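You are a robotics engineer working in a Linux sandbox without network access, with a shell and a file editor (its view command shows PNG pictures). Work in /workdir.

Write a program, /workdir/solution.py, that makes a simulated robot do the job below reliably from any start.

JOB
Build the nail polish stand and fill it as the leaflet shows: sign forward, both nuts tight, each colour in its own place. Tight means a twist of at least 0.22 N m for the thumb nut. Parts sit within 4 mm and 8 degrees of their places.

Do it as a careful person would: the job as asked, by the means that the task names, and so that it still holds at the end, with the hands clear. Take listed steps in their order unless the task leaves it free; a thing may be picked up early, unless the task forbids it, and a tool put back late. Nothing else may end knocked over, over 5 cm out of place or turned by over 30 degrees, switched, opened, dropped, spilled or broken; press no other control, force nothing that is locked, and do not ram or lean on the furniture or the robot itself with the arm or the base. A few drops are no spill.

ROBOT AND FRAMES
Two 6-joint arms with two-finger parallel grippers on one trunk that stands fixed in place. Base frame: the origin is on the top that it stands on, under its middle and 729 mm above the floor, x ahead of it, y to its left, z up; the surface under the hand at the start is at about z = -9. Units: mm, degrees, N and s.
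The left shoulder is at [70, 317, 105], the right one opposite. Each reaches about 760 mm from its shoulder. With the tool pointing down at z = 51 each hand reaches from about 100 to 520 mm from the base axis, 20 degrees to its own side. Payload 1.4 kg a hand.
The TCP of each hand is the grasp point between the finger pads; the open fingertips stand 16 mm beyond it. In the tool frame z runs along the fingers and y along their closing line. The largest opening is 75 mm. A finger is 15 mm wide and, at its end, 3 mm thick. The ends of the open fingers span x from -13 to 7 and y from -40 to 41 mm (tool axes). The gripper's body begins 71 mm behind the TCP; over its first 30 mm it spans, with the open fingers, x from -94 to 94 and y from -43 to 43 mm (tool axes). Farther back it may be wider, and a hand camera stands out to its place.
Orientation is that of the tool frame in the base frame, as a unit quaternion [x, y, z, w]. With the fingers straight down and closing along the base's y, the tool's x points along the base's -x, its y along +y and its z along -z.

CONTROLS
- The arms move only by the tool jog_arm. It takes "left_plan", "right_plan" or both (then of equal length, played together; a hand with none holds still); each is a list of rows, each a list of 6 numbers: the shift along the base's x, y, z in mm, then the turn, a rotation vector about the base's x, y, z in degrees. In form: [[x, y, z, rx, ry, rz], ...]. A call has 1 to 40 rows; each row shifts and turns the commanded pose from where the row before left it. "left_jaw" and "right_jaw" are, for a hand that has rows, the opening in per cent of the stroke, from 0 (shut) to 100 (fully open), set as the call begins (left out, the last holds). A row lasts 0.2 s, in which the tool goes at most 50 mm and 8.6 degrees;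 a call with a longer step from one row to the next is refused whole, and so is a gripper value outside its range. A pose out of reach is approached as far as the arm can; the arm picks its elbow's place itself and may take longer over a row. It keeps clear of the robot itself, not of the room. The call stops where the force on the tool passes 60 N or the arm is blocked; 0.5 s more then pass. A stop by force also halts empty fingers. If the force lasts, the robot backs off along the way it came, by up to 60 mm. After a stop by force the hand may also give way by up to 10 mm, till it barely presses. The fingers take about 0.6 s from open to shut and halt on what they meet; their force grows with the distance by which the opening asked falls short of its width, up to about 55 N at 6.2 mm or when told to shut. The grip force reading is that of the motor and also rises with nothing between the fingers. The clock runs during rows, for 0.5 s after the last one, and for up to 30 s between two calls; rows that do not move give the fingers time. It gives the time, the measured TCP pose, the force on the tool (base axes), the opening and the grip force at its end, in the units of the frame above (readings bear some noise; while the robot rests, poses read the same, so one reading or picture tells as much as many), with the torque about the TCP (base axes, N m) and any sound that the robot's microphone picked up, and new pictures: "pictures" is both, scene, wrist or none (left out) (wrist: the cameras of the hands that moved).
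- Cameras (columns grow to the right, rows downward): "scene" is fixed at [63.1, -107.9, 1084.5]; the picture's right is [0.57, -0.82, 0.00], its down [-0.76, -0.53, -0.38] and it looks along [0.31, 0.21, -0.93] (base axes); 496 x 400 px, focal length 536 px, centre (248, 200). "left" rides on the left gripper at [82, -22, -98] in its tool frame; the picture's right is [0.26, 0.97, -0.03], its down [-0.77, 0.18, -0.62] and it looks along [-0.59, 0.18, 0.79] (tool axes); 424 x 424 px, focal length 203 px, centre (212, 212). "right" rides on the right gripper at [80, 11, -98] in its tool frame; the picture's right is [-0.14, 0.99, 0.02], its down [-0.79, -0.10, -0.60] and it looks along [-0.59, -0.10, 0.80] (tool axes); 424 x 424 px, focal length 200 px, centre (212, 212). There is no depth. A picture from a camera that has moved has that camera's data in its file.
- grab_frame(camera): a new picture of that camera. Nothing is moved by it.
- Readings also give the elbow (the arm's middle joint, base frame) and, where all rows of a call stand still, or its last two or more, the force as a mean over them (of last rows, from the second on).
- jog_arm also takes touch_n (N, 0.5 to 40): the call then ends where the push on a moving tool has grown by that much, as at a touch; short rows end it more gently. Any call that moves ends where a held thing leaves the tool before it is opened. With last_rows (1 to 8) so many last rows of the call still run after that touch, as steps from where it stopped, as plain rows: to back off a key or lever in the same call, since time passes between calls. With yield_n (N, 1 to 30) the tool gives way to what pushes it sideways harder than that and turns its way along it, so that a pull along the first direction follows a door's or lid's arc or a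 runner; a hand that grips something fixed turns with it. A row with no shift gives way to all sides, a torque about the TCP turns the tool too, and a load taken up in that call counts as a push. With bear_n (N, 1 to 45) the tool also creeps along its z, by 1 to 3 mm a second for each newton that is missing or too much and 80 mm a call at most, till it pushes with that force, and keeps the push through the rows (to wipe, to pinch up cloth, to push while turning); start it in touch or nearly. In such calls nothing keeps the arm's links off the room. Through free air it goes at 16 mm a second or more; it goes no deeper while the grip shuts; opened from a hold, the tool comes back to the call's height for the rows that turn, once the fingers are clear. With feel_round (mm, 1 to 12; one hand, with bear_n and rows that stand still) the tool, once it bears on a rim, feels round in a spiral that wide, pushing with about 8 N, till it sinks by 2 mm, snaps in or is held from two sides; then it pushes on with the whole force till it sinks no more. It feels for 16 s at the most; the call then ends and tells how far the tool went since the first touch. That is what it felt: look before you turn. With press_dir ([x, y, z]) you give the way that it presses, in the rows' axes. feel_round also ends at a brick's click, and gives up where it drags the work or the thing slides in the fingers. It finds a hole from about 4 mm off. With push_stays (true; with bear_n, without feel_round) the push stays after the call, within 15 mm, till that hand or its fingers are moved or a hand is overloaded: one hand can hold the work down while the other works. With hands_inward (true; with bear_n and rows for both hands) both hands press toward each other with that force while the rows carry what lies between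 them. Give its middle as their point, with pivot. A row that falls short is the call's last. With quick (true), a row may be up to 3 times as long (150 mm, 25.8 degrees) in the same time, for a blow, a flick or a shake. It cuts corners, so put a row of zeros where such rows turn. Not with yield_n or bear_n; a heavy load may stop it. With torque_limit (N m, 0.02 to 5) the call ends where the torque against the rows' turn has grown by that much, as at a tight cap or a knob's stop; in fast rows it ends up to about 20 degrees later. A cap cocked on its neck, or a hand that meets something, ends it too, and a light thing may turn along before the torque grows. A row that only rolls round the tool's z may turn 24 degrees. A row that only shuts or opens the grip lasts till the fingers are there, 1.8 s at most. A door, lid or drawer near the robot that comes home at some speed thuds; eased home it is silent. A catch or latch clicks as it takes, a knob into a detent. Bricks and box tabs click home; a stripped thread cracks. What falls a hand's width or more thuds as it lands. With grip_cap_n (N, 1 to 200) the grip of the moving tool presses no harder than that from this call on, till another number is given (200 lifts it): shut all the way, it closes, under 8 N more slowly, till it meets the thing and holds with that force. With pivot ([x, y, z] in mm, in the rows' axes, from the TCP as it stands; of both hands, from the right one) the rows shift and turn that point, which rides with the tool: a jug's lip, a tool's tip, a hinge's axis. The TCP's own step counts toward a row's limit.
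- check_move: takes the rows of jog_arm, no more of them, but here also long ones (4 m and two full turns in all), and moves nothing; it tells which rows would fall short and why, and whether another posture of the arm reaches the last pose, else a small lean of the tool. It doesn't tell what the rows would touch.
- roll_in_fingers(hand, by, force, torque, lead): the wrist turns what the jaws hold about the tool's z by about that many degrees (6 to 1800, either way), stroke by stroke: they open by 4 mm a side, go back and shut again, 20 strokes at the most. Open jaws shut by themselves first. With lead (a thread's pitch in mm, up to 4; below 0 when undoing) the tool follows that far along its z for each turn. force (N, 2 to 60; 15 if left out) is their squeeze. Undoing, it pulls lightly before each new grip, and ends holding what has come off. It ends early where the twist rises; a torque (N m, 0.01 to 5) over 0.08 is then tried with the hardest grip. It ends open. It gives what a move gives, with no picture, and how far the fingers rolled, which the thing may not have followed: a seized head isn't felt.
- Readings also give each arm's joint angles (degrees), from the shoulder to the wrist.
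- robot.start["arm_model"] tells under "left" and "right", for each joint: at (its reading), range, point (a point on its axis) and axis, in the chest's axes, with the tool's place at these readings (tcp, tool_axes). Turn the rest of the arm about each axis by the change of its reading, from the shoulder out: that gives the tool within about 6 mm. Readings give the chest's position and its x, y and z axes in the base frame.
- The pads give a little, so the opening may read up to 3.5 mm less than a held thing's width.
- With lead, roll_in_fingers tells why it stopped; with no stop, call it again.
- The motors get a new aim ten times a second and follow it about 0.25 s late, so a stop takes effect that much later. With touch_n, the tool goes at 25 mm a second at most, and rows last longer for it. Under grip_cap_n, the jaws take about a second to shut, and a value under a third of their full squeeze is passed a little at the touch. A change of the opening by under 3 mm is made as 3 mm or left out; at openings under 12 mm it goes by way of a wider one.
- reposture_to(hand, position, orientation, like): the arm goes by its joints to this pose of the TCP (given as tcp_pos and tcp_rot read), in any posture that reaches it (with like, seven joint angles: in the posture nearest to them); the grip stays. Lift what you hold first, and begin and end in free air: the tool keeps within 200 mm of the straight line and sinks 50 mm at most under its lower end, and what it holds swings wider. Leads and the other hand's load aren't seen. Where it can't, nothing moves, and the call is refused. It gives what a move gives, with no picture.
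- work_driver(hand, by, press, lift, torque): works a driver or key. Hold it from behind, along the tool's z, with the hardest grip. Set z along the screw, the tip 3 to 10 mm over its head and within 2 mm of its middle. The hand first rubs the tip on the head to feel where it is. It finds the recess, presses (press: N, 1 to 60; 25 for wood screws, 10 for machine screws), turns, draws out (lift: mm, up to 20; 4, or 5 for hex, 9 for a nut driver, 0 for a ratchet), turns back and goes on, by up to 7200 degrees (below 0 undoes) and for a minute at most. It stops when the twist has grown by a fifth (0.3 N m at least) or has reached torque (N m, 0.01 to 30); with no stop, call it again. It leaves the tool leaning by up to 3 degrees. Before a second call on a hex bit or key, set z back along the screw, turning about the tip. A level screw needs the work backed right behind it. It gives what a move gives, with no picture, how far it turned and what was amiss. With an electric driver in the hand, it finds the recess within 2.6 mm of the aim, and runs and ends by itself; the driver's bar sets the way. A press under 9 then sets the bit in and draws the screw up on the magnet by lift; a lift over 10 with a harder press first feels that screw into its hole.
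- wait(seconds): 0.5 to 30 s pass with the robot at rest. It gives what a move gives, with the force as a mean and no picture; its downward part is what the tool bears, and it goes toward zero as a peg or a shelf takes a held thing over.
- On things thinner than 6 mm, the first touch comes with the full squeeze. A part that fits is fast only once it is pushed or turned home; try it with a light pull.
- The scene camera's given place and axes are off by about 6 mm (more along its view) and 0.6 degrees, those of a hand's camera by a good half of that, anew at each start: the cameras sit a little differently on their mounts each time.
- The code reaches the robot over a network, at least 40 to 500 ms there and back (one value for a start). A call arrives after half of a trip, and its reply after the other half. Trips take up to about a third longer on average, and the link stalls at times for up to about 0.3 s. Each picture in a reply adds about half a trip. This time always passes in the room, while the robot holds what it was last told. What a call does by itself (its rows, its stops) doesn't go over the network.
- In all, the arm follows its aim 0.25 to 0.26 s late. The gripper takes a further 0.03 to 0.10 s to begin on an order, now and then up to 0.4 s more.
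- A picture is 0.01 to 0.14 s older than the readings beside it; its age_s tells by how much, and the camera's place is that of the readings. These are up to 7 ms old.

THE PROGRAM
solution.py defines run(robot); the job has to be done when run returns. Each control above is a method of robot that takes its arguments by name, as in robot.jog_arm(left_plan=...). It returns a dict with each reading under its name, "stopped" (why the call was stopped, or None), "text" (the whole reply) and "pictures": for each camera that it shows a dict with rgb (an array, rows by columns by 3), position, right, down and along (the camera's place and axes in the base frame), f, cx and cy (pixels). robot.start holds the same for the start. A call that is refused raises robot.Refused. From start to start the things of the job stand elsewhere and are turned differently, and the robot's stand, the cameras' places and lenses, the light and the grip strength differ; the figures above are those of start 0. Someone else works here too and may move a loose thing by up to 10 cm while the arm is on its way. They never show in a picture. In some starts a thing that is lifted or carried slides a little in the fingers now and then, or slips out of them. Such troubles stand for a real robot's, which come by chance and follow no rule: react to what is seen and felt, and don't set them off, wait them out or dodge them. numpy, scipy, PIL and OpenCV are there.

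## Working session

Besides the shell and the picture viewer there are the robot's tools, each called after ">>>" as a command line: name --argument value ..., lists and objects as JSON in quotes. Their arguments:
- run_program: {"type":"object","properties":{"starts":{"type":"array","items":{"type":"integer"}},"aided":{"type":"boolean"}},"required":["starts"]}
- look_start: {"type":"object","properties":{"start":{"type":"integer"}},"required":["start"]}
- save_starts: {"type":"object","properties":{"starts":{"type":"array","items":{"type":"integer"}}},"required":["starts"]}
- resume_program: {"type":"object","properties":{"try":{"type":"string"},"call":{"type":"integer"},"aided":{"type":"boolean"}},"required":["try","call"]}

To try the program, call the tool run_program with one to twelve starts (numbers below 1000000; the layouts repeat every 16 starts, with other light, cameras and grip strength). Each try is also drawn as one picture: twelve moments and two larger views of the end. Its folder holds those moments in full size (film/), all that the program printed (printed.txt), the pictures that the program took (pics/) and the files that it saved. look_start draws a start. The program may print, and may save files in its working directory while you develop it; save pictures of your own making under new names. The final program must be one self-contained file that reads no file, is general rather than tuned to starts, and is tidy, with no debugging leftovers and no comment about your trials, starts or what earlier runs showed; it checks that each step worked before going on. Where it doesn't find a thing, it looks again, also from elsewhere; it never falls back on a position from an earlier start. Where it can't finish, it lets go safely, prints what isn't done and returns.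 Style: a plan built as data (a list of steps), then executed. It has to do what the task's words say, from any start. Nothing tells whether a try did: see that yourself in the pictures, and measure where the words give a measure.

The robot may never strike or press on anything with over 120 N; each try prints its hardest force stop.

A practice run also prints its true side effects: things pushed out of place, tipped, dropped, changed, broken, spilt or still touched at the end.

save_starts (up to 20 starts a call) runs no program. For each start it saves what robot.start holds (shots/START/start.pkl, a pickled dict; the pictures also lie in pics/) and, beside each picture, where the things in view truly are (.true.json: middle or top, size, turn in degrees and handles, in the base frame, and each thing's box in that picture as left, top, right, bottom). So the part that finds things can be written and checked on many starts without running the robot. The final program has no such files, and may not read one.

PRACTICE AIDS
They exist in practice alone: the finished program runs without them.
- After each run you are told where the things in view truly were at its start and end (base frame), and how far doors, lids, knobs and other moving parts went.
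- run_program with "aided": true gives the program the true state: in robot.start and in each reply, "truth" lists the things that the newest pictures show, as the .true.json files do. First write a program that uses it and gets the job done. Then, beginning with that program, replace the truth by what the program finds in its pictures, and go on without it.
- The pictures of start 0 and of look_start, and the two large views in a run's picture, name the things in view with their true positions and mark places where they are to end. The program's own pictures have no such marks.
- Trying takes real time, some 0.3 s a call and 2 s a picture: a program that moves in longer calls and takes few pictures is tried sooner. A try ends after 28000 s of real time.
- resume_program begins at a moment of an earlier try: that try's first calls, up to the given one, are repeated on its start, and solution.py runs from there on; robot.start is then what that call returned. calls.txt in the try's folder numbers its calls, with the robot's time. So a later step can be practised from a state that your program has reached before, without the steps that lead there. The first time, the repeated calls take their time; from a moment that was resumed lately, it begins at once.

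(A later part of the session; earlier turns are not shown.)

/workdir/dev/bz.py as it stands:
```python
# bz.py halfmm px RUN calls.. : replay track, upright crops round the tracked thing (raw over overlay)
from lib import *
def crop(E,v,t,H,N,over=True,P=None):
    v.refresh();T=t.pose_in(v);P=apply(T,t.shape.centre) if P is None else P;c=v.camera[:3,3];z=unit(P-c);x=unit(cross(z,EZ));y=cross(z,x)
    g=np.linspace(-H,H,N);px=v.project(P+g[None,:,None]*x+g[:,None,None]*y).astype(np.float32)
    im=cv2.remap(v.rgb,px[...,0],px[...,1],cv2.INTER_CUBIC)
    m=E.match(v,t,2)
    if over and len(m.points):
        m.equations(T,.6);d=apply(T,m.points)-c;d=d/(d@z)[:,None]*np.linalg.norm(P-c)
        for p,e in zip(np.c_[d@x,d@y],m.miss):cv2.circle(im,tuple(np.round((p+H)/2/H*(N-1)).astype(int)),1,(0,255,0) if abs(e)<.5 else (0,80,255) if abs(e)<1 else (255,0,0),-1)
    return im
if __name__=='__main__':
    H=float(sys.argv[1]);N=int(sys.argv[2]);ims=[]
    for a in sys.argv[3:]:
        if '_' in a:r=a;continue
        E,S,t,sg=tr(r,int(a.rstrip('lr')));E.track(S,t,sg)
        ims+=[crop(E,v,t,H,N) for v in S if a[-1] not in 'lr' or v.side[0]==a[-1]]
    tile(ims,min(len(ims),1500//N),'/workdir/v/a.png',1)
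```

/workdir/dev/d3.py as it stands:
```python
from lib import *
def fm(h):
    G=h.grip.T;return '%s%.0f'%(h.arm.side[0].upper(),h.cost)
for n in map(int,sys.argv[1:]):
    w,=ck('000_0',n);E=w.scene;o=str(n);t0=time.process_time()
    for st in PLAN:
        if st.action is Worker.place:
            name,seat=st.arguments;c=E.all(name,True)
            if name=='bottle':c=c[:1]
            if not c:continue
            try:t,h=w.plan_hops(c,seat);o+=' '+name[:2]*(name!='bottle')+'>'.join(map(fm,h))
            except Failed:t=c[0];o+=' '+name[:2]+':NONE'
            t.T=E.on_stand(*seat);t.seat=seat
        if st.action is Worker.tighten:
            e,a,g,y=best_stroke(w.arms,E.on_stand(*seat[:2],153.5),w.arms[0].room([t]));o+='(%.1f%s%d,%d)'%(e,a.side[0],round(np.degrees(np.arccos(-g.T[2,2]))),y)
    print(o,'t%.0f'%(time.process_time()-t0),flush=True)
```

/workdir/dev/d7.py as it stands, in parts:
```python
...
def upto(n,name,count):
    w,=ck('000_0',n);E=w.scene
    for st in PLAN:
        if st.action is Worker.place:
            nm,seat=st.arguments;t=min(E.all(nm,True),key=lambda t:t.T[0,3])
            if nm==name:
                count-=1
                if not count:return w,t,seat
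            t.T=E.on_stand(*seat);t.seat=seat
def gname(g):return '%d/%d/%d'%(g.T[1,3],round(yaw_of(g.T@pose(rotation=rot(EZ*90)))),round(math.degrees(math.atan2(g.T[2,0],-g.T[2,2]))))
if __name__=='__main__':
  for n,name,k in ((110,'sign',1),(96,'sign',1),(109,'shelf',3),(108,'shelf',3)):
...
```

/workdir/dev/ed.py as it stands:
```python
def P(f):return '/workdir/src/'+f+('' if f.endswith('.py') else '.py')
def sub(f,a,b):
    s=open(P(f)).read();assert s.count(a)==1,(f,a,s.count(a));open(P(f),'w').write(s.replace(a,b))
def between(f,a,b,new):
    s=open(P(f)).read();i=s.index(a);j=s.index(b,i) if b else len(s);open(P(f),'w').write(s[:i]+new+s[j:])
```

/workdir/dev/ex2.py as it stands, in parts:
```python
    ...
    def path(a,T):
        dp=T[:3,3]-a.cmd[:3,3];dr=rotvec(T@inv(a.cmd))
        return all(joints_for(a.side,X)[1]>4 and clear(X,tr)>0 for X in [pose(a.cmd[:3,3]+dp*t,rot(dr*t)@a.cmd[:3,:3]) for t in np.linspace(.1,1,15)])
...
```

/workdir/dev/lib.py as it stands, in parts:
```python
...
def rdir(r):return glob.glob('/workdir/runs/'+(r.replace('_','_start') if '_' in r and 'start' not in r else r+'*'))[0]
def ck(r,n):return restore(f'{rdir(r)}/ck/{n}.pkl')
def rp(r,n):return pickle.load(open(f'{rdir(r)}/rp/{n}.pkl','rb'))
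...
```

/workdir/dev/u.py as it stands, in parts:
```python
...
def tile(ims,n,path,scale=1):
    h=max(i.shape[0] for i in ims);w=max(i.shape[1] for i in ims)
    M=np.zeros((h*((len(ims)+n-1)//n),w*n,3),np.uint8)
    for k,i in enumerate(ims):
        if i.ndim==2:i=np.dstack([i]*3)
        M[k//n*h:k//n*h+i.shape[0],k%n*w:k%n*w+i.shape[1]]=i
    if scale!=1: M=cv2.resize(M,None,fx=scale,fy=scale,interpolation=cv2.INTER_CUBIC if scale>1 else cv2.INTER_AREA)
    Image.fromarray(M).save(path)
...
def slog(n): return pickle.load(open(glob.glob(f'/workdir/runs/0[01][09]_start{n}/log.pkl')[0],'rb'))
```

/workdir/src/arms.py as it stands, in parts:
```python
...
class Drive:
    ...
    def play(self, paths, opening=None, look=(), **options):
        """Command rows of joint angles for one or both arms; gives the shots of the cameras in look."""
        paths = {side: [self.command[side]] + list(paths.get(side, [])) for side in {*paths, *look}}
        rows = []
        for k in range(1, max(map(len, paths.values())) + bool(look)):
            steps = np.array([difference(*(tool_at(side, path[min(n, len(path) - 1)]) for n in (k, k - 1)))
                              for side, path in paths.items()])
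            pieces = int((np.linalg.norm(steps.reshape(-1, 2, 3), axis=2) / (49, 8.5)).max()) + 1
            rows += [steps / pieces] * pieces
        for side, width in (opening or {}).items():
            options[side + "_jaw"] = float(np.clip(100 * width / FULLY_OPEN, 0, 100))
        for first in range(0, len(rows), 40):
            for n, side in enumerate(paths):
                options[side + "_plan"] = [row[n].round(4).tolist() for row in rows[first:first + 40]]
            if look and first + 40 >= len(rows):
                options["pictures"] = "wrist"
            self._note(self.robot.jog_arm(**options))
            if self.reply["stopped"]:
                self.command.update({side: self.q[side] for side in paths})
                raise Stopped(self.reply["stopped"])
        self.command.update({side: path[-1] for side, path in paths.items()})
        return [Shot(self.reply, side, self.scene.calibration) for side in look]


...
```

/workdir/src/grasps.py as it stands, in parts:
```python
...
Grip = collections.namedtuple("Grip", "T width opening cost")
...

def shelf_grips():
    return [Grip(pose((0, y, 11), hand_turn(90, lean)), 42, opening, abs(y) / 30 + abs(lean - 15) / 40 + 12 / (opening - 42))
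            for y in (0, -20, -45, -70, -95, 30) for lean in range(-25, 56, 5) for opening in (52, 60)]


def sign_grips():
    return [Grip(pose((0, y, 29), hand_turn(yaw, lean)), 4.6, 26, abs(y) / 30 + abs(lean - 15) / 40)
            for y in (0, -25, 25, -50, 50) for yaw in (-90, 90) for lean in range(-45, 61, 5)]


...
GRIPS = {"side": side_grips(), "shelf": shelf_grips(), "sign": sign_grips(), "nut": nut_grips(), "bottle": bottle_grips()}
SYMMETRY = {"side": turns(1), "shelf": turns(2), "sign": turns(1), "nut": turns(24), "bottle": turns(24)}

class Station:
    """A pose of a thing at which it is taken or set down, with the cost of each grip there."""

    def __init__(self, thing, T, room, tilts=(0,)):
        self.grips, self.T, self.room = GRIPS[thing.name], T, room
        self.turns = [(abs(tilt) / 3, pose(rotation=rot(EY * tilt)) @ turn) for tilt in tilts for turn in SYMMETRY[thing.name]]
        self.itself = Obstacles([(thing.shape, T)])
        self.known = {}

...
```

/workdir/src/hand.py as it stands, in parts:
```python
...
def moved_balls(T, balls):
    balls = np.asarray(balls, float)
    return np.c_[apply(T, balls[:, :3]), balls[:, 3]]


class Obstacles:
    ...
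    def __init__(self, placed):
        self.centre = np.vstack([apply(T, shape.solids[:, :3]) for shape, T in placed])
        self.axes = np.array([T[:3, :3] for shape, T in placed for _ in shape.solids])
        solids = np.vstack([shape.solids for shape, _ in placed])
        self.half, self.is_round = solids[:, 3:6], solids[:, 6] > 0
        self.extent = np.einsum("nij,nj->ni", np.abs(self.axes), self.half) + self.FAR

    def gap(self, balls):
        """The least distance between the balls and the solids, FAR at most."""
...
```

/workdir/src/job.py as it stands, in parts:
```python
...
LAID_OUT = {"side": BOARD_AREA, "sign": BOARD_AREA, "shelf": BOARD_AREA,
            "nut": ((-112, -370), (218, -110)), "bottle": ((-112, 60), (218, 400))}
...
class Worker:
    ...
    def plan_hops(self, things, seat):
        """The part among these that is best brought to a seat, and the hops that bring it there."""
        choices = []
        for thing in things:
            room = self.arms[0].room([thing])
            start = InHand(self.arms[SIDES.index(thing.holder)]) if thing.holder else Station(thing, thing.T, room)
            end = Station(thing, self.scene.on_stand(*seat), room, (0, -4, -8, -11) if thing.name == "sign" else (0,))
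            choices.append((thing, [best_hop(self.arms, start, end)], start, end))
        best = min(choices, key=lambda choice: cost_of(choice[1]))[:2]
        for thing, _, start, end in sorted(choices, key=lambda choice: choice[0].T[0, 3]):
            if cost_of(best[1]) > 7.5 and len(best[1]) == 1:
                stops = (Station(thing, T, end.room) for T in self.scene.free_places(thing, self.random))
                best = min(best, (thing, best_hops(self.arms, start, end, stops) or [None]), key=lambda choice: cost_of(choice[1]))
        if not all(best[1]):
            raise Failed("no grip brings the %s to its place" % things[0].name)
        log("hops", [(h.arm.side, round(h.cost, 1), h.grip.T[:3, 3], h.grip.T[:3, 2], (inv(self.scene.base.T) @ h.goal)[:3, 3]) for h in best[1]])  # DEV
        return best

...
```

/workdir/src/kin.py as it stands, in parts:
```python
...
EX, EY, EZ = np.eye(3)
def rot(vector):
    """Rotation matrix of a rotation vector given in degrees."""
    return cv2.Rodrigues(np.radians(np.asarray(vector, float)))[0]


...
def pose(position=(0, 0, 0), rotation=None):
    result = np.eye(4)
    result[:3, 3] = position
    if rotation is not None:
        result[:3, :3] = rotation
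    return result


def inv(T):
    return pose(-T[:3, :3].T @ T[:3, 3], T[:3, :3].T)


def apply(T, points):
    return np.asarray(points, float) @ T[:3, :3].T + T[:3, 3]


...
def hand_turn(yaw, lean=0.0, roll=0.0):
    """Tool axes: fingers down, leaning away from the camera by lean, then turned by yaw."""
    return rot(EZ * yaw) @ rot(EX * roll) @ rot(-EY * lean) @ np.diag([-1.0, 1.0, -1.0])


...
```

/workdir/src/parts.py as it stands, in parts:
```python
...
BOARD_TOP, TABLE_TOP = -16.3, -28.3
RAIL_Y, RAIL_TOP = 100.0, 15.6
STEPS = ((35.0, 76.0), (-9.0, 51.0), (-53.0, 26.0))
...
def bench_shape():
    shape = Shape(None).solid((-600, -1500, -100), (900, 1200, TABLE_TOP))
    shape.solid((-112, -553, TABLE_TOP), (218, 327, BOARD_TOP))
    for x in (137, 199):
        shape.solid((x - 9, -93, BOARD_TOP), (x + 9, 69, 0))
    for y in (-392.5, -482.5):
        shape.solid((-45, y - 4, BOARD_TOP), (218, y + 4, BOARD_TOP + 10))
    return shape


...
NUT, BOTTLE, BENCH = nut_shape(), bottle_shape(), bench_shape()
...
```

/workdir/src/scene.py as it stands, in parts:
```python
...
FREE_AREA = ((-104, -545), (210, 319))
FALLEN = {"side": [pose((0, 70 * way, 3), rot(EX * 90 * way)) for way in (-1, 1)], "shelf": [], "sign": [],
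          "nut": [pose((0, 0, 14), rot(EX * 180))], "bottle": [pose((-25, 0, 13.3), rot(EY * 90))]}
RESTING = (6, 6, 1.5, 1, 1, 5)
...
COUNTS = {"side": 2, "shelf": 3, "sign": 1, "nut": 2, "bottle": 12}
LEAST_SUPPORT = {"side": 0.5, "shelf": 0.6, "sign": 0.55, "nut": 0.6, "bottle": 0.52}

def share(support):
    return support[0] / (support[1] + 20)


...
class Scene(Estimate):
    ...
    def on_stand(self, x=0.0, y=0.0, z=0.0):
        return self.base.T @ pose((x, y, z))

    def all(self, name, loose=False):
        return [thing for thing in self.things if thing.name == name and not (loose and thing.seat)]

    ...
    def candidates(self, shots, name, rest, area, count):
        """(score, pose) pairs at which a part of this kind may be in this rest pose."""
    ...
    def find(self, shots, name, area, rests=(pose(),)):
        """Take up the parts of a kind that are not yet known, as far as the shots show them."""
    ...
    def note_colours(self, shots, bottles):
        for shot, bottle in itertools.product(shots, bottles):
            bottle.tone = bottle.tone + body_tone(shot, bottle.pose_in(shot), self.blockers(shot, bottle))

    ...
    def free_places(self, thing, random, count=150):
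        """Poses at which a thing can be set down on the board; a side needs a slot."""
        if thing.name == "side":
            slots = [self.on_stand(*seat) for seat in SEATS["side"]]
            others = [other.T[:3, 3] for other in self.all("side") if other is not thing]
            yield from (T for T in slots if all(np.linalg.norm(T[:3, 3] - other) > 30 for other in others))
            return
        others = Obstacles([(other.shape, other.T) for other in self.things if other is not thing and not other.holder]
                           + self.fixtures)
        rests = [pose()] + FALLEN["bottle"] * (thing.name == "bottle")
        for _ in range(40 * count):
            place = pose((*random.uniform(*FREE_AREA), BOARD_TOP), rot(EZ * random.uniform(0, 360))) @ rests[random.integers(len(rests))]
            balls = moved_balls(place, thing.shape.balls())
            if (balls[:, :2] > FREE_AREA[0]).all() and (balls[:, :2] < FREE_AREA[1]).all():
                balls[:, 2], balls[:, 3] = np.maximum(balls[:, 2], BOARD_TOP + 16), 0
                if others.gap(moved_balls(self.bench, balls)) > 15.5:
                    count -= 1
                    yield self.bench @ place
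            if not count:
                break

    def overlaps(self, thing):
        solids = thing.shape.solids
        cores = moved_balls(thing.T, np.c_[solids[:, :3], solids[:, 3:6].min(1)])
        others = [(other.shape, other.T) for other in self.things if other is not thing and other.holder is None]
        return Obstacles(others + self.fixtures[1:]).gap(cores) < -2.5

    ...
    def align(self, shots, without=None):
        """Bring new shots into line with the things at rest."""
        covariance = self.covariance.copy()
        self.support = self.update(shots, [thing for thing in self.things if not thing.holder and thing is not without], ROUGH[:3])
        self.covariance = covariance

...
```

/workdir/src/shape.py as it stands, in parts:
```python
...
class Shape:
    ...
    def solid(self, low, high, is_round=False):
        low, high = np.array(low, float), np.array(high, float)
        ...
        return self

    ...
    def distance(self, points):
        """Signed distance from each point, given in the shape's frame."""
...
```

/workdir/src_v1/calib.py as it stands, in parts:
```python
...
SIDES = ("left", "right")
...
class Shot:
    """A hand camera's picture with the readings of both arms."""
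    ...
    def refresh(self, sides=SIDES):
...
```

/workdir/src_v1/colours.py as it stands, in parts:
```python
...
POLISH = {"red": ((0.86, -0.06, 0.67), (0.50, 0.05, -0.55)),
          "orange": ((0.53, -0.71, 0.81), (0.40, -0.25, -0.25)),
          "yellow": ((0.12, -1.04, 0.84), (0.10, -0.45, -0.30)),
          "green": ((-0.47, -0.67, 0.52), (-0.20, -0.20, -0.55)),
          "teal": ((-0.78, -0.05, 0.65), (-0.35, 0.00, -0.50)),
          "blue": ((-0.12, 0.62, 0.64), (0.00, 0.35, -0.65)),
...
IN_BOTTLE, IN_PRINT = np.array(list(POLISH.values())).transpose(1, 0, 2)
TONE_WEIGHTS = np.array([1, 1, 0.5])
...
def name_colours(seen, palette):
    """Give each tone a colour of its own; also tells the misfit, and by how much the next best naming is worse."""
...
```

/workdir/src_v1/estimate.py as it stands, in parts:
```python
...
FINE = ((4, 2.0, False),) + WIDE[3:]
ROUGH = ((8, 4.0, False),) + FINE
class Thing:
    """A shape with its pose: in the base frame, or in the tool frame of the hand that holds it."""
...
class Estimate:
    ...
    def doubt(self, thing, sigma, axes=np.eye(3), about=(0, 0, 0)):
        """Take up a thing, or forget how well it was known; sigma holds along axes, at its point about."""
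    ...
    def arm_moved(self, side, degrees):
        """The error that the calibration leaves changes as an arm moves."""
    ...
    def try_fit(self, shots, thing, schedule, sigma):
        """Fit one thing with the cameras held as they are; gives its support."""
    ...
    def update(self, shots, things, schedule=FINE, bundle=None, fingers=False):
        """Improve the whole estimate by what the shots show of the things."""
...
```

```bash
cd /workdir/dev; python - <<'E'
from ed import *
between('scene','        rests = [pose()] + FALLEN["bottle"]','            if not count:','''        rests = [pose()] + FALLEN["bottle"] * (thing.name == "bottle")
        for _ in range(40 * count):
            x, y, z, yaw = *random.uniform(*FREE_AREA), BOARD_TOP, random.uniform(0, 360)
            if thing.name in ("shelf", "sign") and random.random() < 0.04:
                y, z, yaw = np.mean(BATTENS) + random.uniform(-30, 30), BATTEN_TOP, 180 * (yaw > 180) + random.uniform(-20, 20)
            place = pose((x, y, z), rot(EZ * yaw)) @ rests[random.integers(len(rests))]
            balls = moved_balls(place, thing.shape.balls())
            if x > -20 if z > BOARD_TOP else (balls[:, :2] > FREE_AREA[0]).all() and (balls[:, :2] < FREE_AREA[1]).all():
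                balls[:, 2], balls[:, 3] = np.maximum(balls[:, 2], z + 16), 0
                if others.gap(moved_balls(self.bench, balls)) > 15.5:
                    count -= 1
                    yield self.bench @ place
''')
sub('scene','''            x, y, z, yaw = *random.uniform(*FREE_AREA), BOARD_TOP, random.uniform(0, 360)
            if thing.name in ("shelf", "sign") and random.random() < 0.04:
                y, z, yaw = np.mean(BATTENS) + random.uniform(-30, 30), BATTEN_TOP, 180 * (yaw > 180) + random.uniform(-20, 20)
''','''            x, y, z, yaw = *random.uniform(*FREE_AREA), BOARD_TOP, random.uniform(0, 360)
            if thing.name in ("shelf", "sign") and random.random() < 0.04:
                x, y, z, yaw = (80, np.mean(BATTENS), BATTEN_TOP, 180 * (yaw > 180)) + random.uniform(-1, 1, 4) * (95, 30, 0, 20)
''')
sub('scene','if x > -20 if z > BOARD_TOP else (balls','if z > BOARD_TOP or (balls')
sub('scene','can be set down on the board;','can be set down on the board or its battens;')
sub('parts','''    for y in (-392.5, -482.5):
        shape.solid((-45, y - 4, BOARD_TOP), (218, y + 4, BOARD_TOP + 10))''','''    for y in BATTENS:
        shape.solid((-45, y - 4, BOARD_TOP), (218, y + 4, BATTEN_TOP))''')
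sub('parts','RAIL_Y, RAIL_TOP =','BATTENS, BATTEN_TOP = (-392.5, -482.5), -6.3\nRAIL_Y, RAIL_TOP =')
between('grasps','def shelf_grips','def sign_grips','''def shelf_grips():
    return [Grip(pose((0, y, z), hand_turn(90, lean)), 42, opening, cost + abs(y) / 30 + abs(lean - 15) / 40 + 12 / (opening - 42))
            for z, cost in ((11, 0), (19.5, 3)) for y in (0, -20, -45, -70, -95, 30) for lean in range(-25, 56, 5)
            for opening in (52, 60) if z < 15 or abs(y) < 50]


''')
sub('grasps','''SYMMETRY = {''','''TILTS_TO_TAKE, TILTS_TO_FIT = {"sign": (0, -6, 6, -12, 12)}, {"sign": (0, -4, -8, -11)}
SYMMETRY = {''')
sub('grasps','def __init__(self, thing, T, room, tilts=(0,)):','def __init__(self, thing, T, room, tilts=None):')
sub('grasps','''        self.turns = [(abs(tilt) / 3, pose(rotation=rot(EY * tilt)) @ turn) for tilt in tilts for turn in SYMMETRY[thing.name]]''','''        self.turns = [(abs(tilt) / 3, pose(rotation=rot(EY * tilt)) @ turn)
                      for tilt in (tilts or {}).get(thing.name, [0]) for turn in SYMMETRY[thing.name]]''')
sub('job','''else Station(thing, thing.T, room)
            end = Station(thing, self.scene.on_stand(*seat), room, (0, -4, -8, -11) if thing.name == "sign" else (0,))''','''else Station(thing, thing.T, room, TILTS_TO_TAKE)
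            end = Station(thing, self.scene.on_stand(*seat), room, TILTS_TO_FIT)''')
E
(python d3.py 96 105 108  > /tmp/a & python d3.py 109 110 111 >/tmp/b; wait; cat /tmp/a /tmp/b); sed -n '/^def by_edges/,$p' ../src/find.py | grep -v '^$'; sed -n '1,/^def printed_tones/p' ../src/colours.py | grep -v '^$'
```

```text
96 siL7>L5 siL5 shL4 shL4 shL5 siR9 nuL3(6.1l25,-300) nuL3(6.7l25,-337) L3 L3 L2 L3 L2 L2 L2 L2 L3 L2 L2 L8 t10
105 siL7>L3 siL7 shL4 shR4 shL5 siR3>L7 nuL4(6.7l25,-307) nuL4(7.2l25,-345) L6 L2 L2 L2 L2 L2 L2 L2 L2 L2 L2 t8
108 siR4>L3 siR4 shR3 shR4 shR9 siR3>R5 nuL4(9.0l35,-337) nuR4(4.7l30,-352) L3 L2 L2 L3 L2 L2 L2 L2 L2 L2 L2 L2 t9
109 siL7>L5 siL7 shL4 shL4 shR8 siR4>L7 nuL4(3.8l30,-300) nuL5(4.7l25,-337) L3 L2 L3 L2 L2 L2 L2 L2 L3 L2 L2 t11
110 siL7>L5 siL7 shL4 shL4 shL8 siL8>L7 nuL4(3.8l30,-300) nuL4(5.5l25,-345) L3 L3 L3 L2 L2 L2 L2 L3 L3 L2 L2 L2 t11
111 siR3>L3 siR4 shR3 shR4 shR9 siR4 nuL4(7.3l25,-330) nuR4(11.3r35,-270) L2 L2 L2 L3 L2 L2 L2 L2 L2 L2 L2 L2 t8
def by_edges(shots, shape, rests, ground, cells, others, count, block=24):
    """Likely (score, pose) pairs of a small shape in any of its rest poses on the cells of a ground frame."""
    total, weight = np.zeros((2, len(rests)) + cells.shape[:2], np.float32)
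    for shot in shots:
        field = np.dstack([slopes(shot), np.ones(shot.rgb.shape[:2], np.float32)]) * clear_of_hand(shot)[..., None]
        field[[0, -1]] = field[:, [0, -1]] = 0
        for i, j in np.ndindex(*-(-np.array(cells.shape[:2]) // block)):
            part = np.s_[i * block:(i + 1) * block, j * block:(j + 1) * block]
            spots = apply(ground, cells[part] + EZ * apply(rests[0], shape.centre)[2])
            shown = sample(field, shot.project(spots))[..., 2] > 0
            if not shown.any() or np.linalg.norm(spots[0, 0] - shot.camera[:3, 3]) > 2.7 * shot.f:
                continue
            shown[shown] = ~hidden(shot.camera[:3, 3], spots[shown], others)
            for k, rest in enumerate(rests):
                T = ground @ pose(cells[part].mean((0, 1))) @ rest
                edges = EdgeMatch(shot, shape, T, [], 0, border=-999)
                some = np.s_[::max(1, len(edges.points) // 20)]
                (x, y), points = edges.normal[some].T, apply(T, edges.points[some])
                seen = sample(field, shot.project((spots[shown] - spots.mean((0, 1)))[:, None] + points))
                agree = np.maximum(seen[..., 0] * (x * x - y * y) + seen[..., 1] * 2 * x * y, 0)
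                total[k][part][shown] += agree ** 2 @ edges.weight[some]
                weight[k][part][shown] += seen[..., 2] @ edges.weight[some]
    scores = total / (weight + 4)
    return [(scores[k, i, j], ground @ pose(cells[i, j]) @ rests[k]) for k, i, j in peaks(scores, (3, 7, 7), count)]
def lettering(shots, T):
    """The evidence that the sign's front face bears its light lettering: below zero if it is plain, zero if unseen."""
    ratios = []
    spots = apply(T, [[(-2.5, y, z) for y in range(-48, 49, 2)] for z in (11, 13, 35, 37, 20, 23, 26, 28)])
    for shot in shots:
        toward, pixels = shot.camera[:3, 3] - T[:3, 3], shot.project(spots)
        scale = -toward @ T[:3, 0] / (toward @ toward) * shot.f
        if scale > 0.25 and shot.inside(pixels).all() and sample(clear_of_hand(shot), pixels).all():
            green = np.log(sample(shot.rgb, pixels)[..., 1] + 5.0).mean(1)
            ratios.append((scale, green[4:].mean() - max(green[:2].mean(), green[2:4].mean()) - 0.08))
    return np.median([ratio for _, ratio in sorted(ratios)[-3:]]) if ratios else 0.0
# ---------------------------------------------------------------- the colours
# Redness, blueness and lightness of each polish: in its bottle against the hand, and in print against the paper.
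POLISH = {"red": ((0.86, -0.06, 0.67), (0.50, 0.05, -0.55)),
          "orange": ((0.53, -0.71, 0.81), (0.40, -0.25, -0.25)),
          "yellow": ((0.12, -1.04, 0.84), (0.10, -0.45, -0.30)),
          "green": ((-0.47, -0.67, 0.52), (-0.20, -0.20, -0.55)),
          "teal": ((-0.78, -0.05, 0.65), (-0.35, 0.00, -0.50)),
          "blue": ((-0.12, 0.62, 0.64), (0.00, 0.35, -0.65)),
          "purple": ((0.37, 0.52, 0.45), (0.20, 0.35, -0.65)),
          "pink": ((0.37, 0.15, 0.85), (0.30, 0.15, -0.20)),
          "brown": ((0.26, -0.29, 0.32), (0.15, -0.05, -0.80)),
          "black": ((0.06, -0.16, -0.11), (0.00, 0.00, -1.10)),
          "grey": ((0.00, -0.02, 0.37), (0.00, 0.00, -0.70)),
          "white": ((0.01, -0.03, 0.84), (0.00, 0.00, -0.30))}
IN_BOTTLE, IN_PRINT = np.array(list(POLISH.values())).transpose(1, 0, 2)
TONE_WEIGHTS = np.array([1, 1, 0.5])
# The leaflet's view from above: its bottles, row by row from the back and from the left, and its two nuts.
PRINTED_RINGS = np.array([(0, 18 - 17 * column, 32 - 16.5 * row) for row in range(3) for column in range(4)])
PRINTED_NUTS = np.array([(0, 30.5, 44.5), (0, -45.5, 44.5)])
def name_colours(seen, palette):
    """Give each tone a colour of its own; also tells the misfit, and by how much the next best naming is worse."""
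    costs = spatial.distance.cdist(seen * TONE_WEIGHTS, palette * TONE_WEIGHTS, "sqeuclidean")
    chosen = optimize.linear_sum_assignment(costs)
    others = []
    for pair in zip(*chosen):
        barred = costs.copy()
        barred[pair] = 99
        others.append(barred[optimize.linear_sum_assignment(barred)].sum())
    return [list(POLISH)[k] for k in chosen[1]], costs[chosen].sum(), min(others) - costs[chosen].sum()
def body_tone(shot, T, blockers):
    """The tones of a bottle's polish and a one, all times how well the shot shows it."""
    eye = shot.camera[:3, 3]
    toward = unit(apply(inv(T), eye) * (1, 1, 0))
    points = apply(T, [rot(EZ * angle) @ toward * 14 + EZ * z for angle in range(-40, 41, 20) for z in range(17, 30, 4)])
    pixels = shot.project(points)
    shown = shot.inside(pixels) & (sample(clear_of_hand(shot), pixels) > 0) & ~hidden(eye, points, blockers, -2)
    if shown.sum() < 6:
        return np.zeros(4)
    scale = T[:3, :3] @ toward @ unit(eye - points[0]) * min(shot.f / np.linalg.norm(eye - points[0]), 1.2)
    return np.r_[tones(shot, np.median(sample(shot.rgb, pixels[shown]), 0)), 1] * shown.sum() * scale ** 2
def printed_tones(shot, leaflet, step=0.5, stray=50):
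```

```bash
cd /workdir/dev; cat > l4.py <<'E'
from lib import *
import re
acc=collections.defaultdict(list)
for f in sorted(glob.glob('/workdir/runs/%s*/leaflet.txt'%sys.argv[1])):
    o=[]
    for l in open(f):
        s=np.array(eval(l[l.index('[['):]));n,m,d=name_colours(s,IN_PRINT);o.append((' '.join(x[:3] if x not in('green','grey') else x for x in n),m,d))
        for a,b in zip(n,s):acc[a].append(b)
    print(f[14:-12],*{x[0] for x in o},['%.2f/%.3f'%x[1:] for x in o])
if len(sys.argv)>2:
  for k in POLISH:print(k,np.median(acc[k],0).round(2),np.std(acc[k],0).round(2))
E
python l4.py 027 1
cat > f1.py <<'E'
from lib import *
import lib
def shots_of(n):
    w,=ck('000_0',n);E=w.scene;S=[Shot(d,s,E.calibration) for d in slog(n)[1:] for s in SIDES if s in d.get('pictures',{})]
    for v in S:v.slack={s:np.zeros(6) for s in SIDES};v.refresh()
    return w,E,S
if __name__=='__main__':
  for n in map(int,sys.argv[1:]):
    w,E,S=shots_of(n);E.things=[t for t in E.things if t.name!='bottle'];L=[]
    lib.log=lambda *a,**k:L.append(a);COUNTS['bottle']=14;LEAST_SUPPORT['bottle']=.3
    E.find(S,'bottle',LAID_OUT['bottle']);E.note_colours(S,E.all('bottle'))
    print(n,' '.join('%d/%.0f'%(100*a[4],100*spatial.distance.cdist([b.tone[:3]/b.tone[3]*TONE_WEIGHTS],IN_BOTTLE*TONE_WEIGHTS).min()) for a,b in zip(L,E.all('bottle'))),flush=True)
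E
(python f1.py 96 97 98 99 100 101 102 103 > /tmp/a & python f1.py 104 105 106 107 108 109 110 111 >/tmp/b; wait; cat /tmp/a /tmp/b)
```

```text
027_start114 whi grey ora bla pur blu tea pin red bro yel green ['0.71/0.095', '0.25/0.044']
027_start119 whi grey ora bla pur blu tea pin red bro yel green ['0.65/0.085', '0.42/0.065']
027_start96 whi grey pur bla blu bro ora pin red tea yel green ['0.47/0.094', '0.31/0.070']
027_start99 whi grey ora bla pur blu tea pin red bro yel green ['0.82/0.092', '0.17/0.034']
red [ 0.61  0.04 -0.44] [0.19 0.05 0.03]
orange [ 0.52 -0.3  -0.2 ] [0.02 0.07 0.05]
yellow [ 0.12 -0.64 -0.19] [0.02 0.09 0.04]
green [-0.45 -0.39 -0.56] [0.05 0.06 0.04]
teal [-0.67  0.   -0.44] [0.1  0.03 0.06]
blue [-0.11  0.55 -0.49] [0.05 0.12 0.05]
purple [ 0.27  0.47 -0.56] [0.1  0.15 0.04]
pink [ 0.42  0.22 -0.11] [0.04 0.02 0.04]
brown [ 0.17 -0.03 -0.86] [0.05 0.02 0.04]
black [-0.02  0.02 -1.13] [0.01 0.02 0.03]
grey [-0.03  0.03 -0.65] [0.   0.01 0.06]
white [-0.01 -0.01 -0.11] [0.01 0.01 0.04]
96 86/20 87/4 83/6 80/5 84/10 79/5 90/20 86/17 83/2 87/22 75/2 90/25 51/15 42/20
97 82/3 82/5 81/10 79/5 82/6 74/5 77/7 72/4 72/23 82/8 76/11 69/7 47/20 34/20
98 77/3 72/6 74/10 70/14 74/5 64/10 74/4 60/11 64/23 62/6 67/8 71/13 38/11
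99 88/6 85/2 85/30 86/35 77/5 83/20 78/7 75/9 75/3 79/20 77/4 71/6 37/17 31/17
100 79/2 75/6 72/5 70/21 70/3 69/4 69/10 70/18 67/15 65/7 75/6 73/10 46/13 42/5
101 82/6 78/5 84/13 80/2 80/2 75/9 76/7 78/4 75/15 78/7 73/1 81/7 44/15 38/7
102 83/3 84/2 75/7 77/2 73/9 69/12 74/10 68/6 71/7 74/7 68/5 69/3 44/11 40/8
103 85/12 81/0 81/12 81/18 79/7 84/8 79/38 71/10 73/3 73/16 74/2 69/3 42/14 38/25
104 83/4 84/7 84/1 84/5 81/9 85/11 83/7 80/13 79/6 78/4 76/18 74/5 35/22 31/18
105 90/17 87/22 87/8 86/9 86/7 88/15 83/14 85/17 86/15 88/8 86/9 50/9 34/36 36/25
106 81/9 83/9 84/3 83/5 81/5 77/18 83/5 82/16 80/1 82/22 46/15 32/34 37/17
107 74/13 69/6 70/5 65/16 66/2 63/12 65/7 74/7 63/12 67/9 64/9 65/2 32/31
108 82/1 84/6 85/11 87/7 80/13 82/9 77/14 81/5 85/9 77/12 80/11 75/8 52/22 52/18
109 81/3 86/9 81/5 84/4 81/25 74/1 76/15 83/2 76/15 83/24 77/12 40/12 46/15 45/11
110 80/7 82/2 75/7 67/14 74/1 76/12 69/12 69/5 76/6 71/4 74/8 76/5 39/12 28/20
111 86/0 84/4 86/7 78/15 79/16 76/27 76/17 73/4 75/8 77/2 75/3 75/13 41/16
```

```bash
cd /workdir/dev; sed -n '/^def printed_tones/,$p' ../src/colours.py | tail -8; python - <<'E'
from ed import *
between('colours','POLISH = {','IN_BOTTLE, IN_PRINT','''POLISH = {"red": ((0.86, -0.06, 0.67), (0.65, 0.04, -0.44)),
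          "orange": ((0.53, -0.71, 0.81), (0.52, -0.30, -0.20)),
          "yellow": ((0.12, -1.04, 0.84), (0.12, -0.64, -0.19)),
          "green": ((-0.47, -0.67, 0.52), (-0.45, -0.39, -0.56)),
          "teal": ((-0.78, -0.05, 0.65), (-0.67, 0.00, -0.44)),
          "blue": ((-0.12, 0.62, 0.64), (-0.11, 0.55, -0.49)),
          "purple": ((0.37, 0.52, 0.45), (0.27, 0.47, -0.56)),
          "pink": ((0.37, 0.15, 0.85), (0.42, 0.22, -0.11)),
          "brown": ((0.26, -0.29, 0.32), (0.17, -0.03, -0.86)),
          "black": ((0.06, -0.16, -0.11), (-0.02, 0.02, -1.13)),
          "grey": ((0.00, -0.02, 0.37), (-0.03, 0.03, -0.65)),
          "white": ((0.01, -0.03, 0.84), (0.00, 0.00, -0.11))}
''')
sub('scene','"bottle": 0.52}','"bottle": 0.57}')
E
cat > f2.py <<'E'
from lib import *
import lib
from bz import crop
w=ck('027_119',734)[0];E=w.scene
S=[Shot(d,s,E.calibration) for n in range(735,741) if os.path.exists(rdir('027_119')+'/rp/%d.pkl'%n) for d in [rp('027_119',n)] for s in SIDES if s in d['pictures']]
for v in S:
    for s in SIDES:E.arm_moved(s,40)
    v.slack={s:E.calibration[s].slack for s in SIDES};E.align([v])
lib.log=lambda *a,**k:print(*a)
spot=w.last_seen['bottle'];t0=time.process_time()
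for rest in [pose()]+FALLEN['bottle']:
  for sc,T in E.candidates(S,'bottle',rest,(spot-150,spot+150),1):
    t=Thing('bottle',BOTTLE,T);o=E.overlaps(t);s=E.try_fit(S,t,FINE,(8,8,3,4,4,6));print('%.2f'%sc,(inv(E.bench)@T)[:3,3].round(),T[:3,2].round(1),o,E.overlaps(t),s.round())
print(time.process_time()-t0)
tile([crop(E,v,t,90,400,False,apply(E.bench,(-10,0,70))) for v in S],3,'/workdir/v/a.png',1)
E
python f2.py
```

```text
        return np.sort([(likeness - 9 * unseen)[i - reach:i + reach, j - reach:j + reach] for i, j in spots], 0)

    scores = np.minimum(around(((cap + paper) / 2 - ring).mean(2), rings)[:7].mean(0), 2 * around((ring - paper) @ (0, 1, -1), nuts)[0])
    if scores.max() < 0.06:
        return None
    shift = np.subtract(np.unravel_index(scores.argmax(), scores.shape), reach)
    red, green, blue = logs = (ring - paper)[tuple((rings + shift).T)].T
    return np.c_[red - green, blue - green, logs.max(0)] * -0.7 / logs.mean(), leaflet @ pose((0, *shift * step))
0.24 [-108.   68.  -16.] [ 0. -0.  1.] False False [19. 44.]
0.24 [ -1. -87.  61.] [ 0. -0.  1.] False False [ 33. 118.]
0.24 [-43. 111.  -0.] [ 0. -0.  1.] True True [23. 80.]
0.22 [-11.  66.  61.] [ 0. -0.  1.] False False [ 67. 163.]
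0.21 [-53.  66.  37.] [ 0. -0.  1.] False False [ 72. 183.]
0.20 [164. 143. -16.] [ 0. -0.  1.] False False [18. 28.]
0.42 [131. -26.  -3.] [-0.1  1.   0. ] False False [20. 50.]
0.40 [149. -14.  -3.] [ 0.1  1.  -0. ] False False [13. 22.]
0.39 [116.  53.  -3.] [-0.3 -1.   0. ] False False [33. 73.]
0.38 [149. -32.  -3.] [ 0.1  1.  -0. ] False False [14. 27.]
0.38 [149. -89.  -3.] [ 0.1  1.  -0. ] False False [13. 39.]
0.38 [116.  18.  -3.] [-0.3 -1.   0. ] False False [26. 70.]
2.949645318
```

View /workdir/v/a.png

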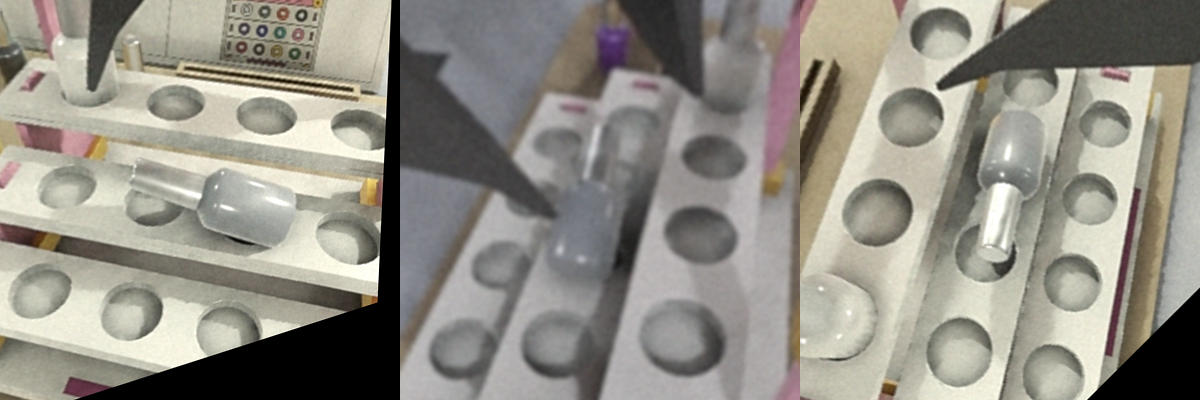

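```bash
cd /workdir/dev; python - <<'E'
s=open('f2.py').read()
s=s[:s.index('for rest in')]+'''
o=[]
for k,(sc,T) in enumerate(E.candidates(S,'bottle',FALLEN['bottle'][0],(spot-150,spot+150),40)):
    t=Thing('bottle',BOTTLE,T);o1=E.overlaps(t);s=E.try_fit(S,t,FINE,(8,8,3,4,4,6));o.append((round(share(s),2),k,'%.2f'%sc,(inv(E.bench)@t.T)[:3,3].round(),t.T[:3,2].round(1),o1,E.overlaps(t),s.round()))
for x in sorted(o,key=lambda x:-x[0])[:6]:print(*x)
print(time.process_time()-t0)
'''
open('f2.py','w').write(s)
E
python f2.py; sed -n '/^def slopes/,/^def by_edges/p;/^def peaks/,/^def /p' ../src/find.py | grep -v '^$'
```

```text
0.53 61 0.27 [-14. -38.  72.] [0.2 1.  0. ] False False [131. 229.]
0.49 37 0.29 [ -61. -103.   52.] [ 1.  -0.1 -0. ] True True [36. 53.]
0.47 27 0.31 [128.   8.  -4.] [-0.1 -1.  -0. ] False False [35. 55.]
0.47 57 0.27 [ 73. -40.  15.] [-0.1 -1.   0. ] True True [39. 64.]
0.44 20 0.34 [189.  37.  -4.] [-0.1 -1.   0. ] False False [38. 67.]
0.44 33 0.30 [127.  -4.  -4.] [-0.1 -1.  -0. ] False False [34. 59.]
3.6879835059999997
def peaks(scores, size, count):
    """Indices of the highest local maxima, best first."""
    spots = np.argwhere(scores == ndimage.maximum_filter(scores, size, mode=("wrap", "nearest", "nearest")))
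    return spots[np.argsort(-scores[tuple(spots.T)])[:count]]
def by_colour(shots, shape, rest, levels, ground, area, yaws, count, step=3.0):
def slopes(shot):
    """Each pixel's edge direction (doubled angle), scaled by how clear the edge is."""
    logs = np.log(cv2.GaussianBlur(shot.rgb.astype(np.float32), (0, 0), 0.7) + 15)
    x, y = cv2.Sobel(logs, -1, 1, 0) / 8, cv2.Sobel(logs, -1, 0, 1) / 8
    tensor = np.dstack([(x * x - y * y).sum(2), 2 * (x * y).sum(2), (x * x + y * y).sum(2)])
    tensor = cv2.GaussianBlur(tensor, (0, 0), 0.6)
    return tensor[..., :2] / (tensor[..., 2:] + 0.05 ** 2)
def by_edges(shots, shape, rests, ground, cells, others, count, block=24):
```

```bash
cd /workdir/dev; python - <<'E'
s=open('f2.py').read()
s=s[:s.index('o=[]')]+'''
C=E.candidates(S,'bottle',FALLEN['bottle'][0],(spot-150,spot+150),40)
t=Thing('bottle',BOTTLE,C[61][1]);print((inv(E.bench)@t.T)[:3,2:].T)
for sch in (ROUGH,ROUGH,FINE):
    s=E.try_fit(S,t,sch,(8,8,3,4,4,6));print(s,(inv(E.bench)@t.T)[:3,2:].T.ravel())
E.doubt(t,RESTING);print(E.update(S,[x for x in E.things if x.seat]+[t],FINE)[t])
tile([crop(E,v,t,50,400) for v in S],3,'/workdir/v/a.png',1)
'''
open('f3.py','w').write(s)
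E
python f3.py
```

```text
[[  0.17   0.98   0.  ]
 [-15.27 -38.82  74.73]]
[132.04 229.12] [  0.15   0.99   0.05 -14.25 -38.49  71.4 ]
[114.02 227.13] [  0.09   0.99   0.1  -12.7  -38.69  69.71]
[140.51 220.91] [  0.06   0.99   0.13 -11.98 -38.43  69.11]
[140.26 221.56]
```

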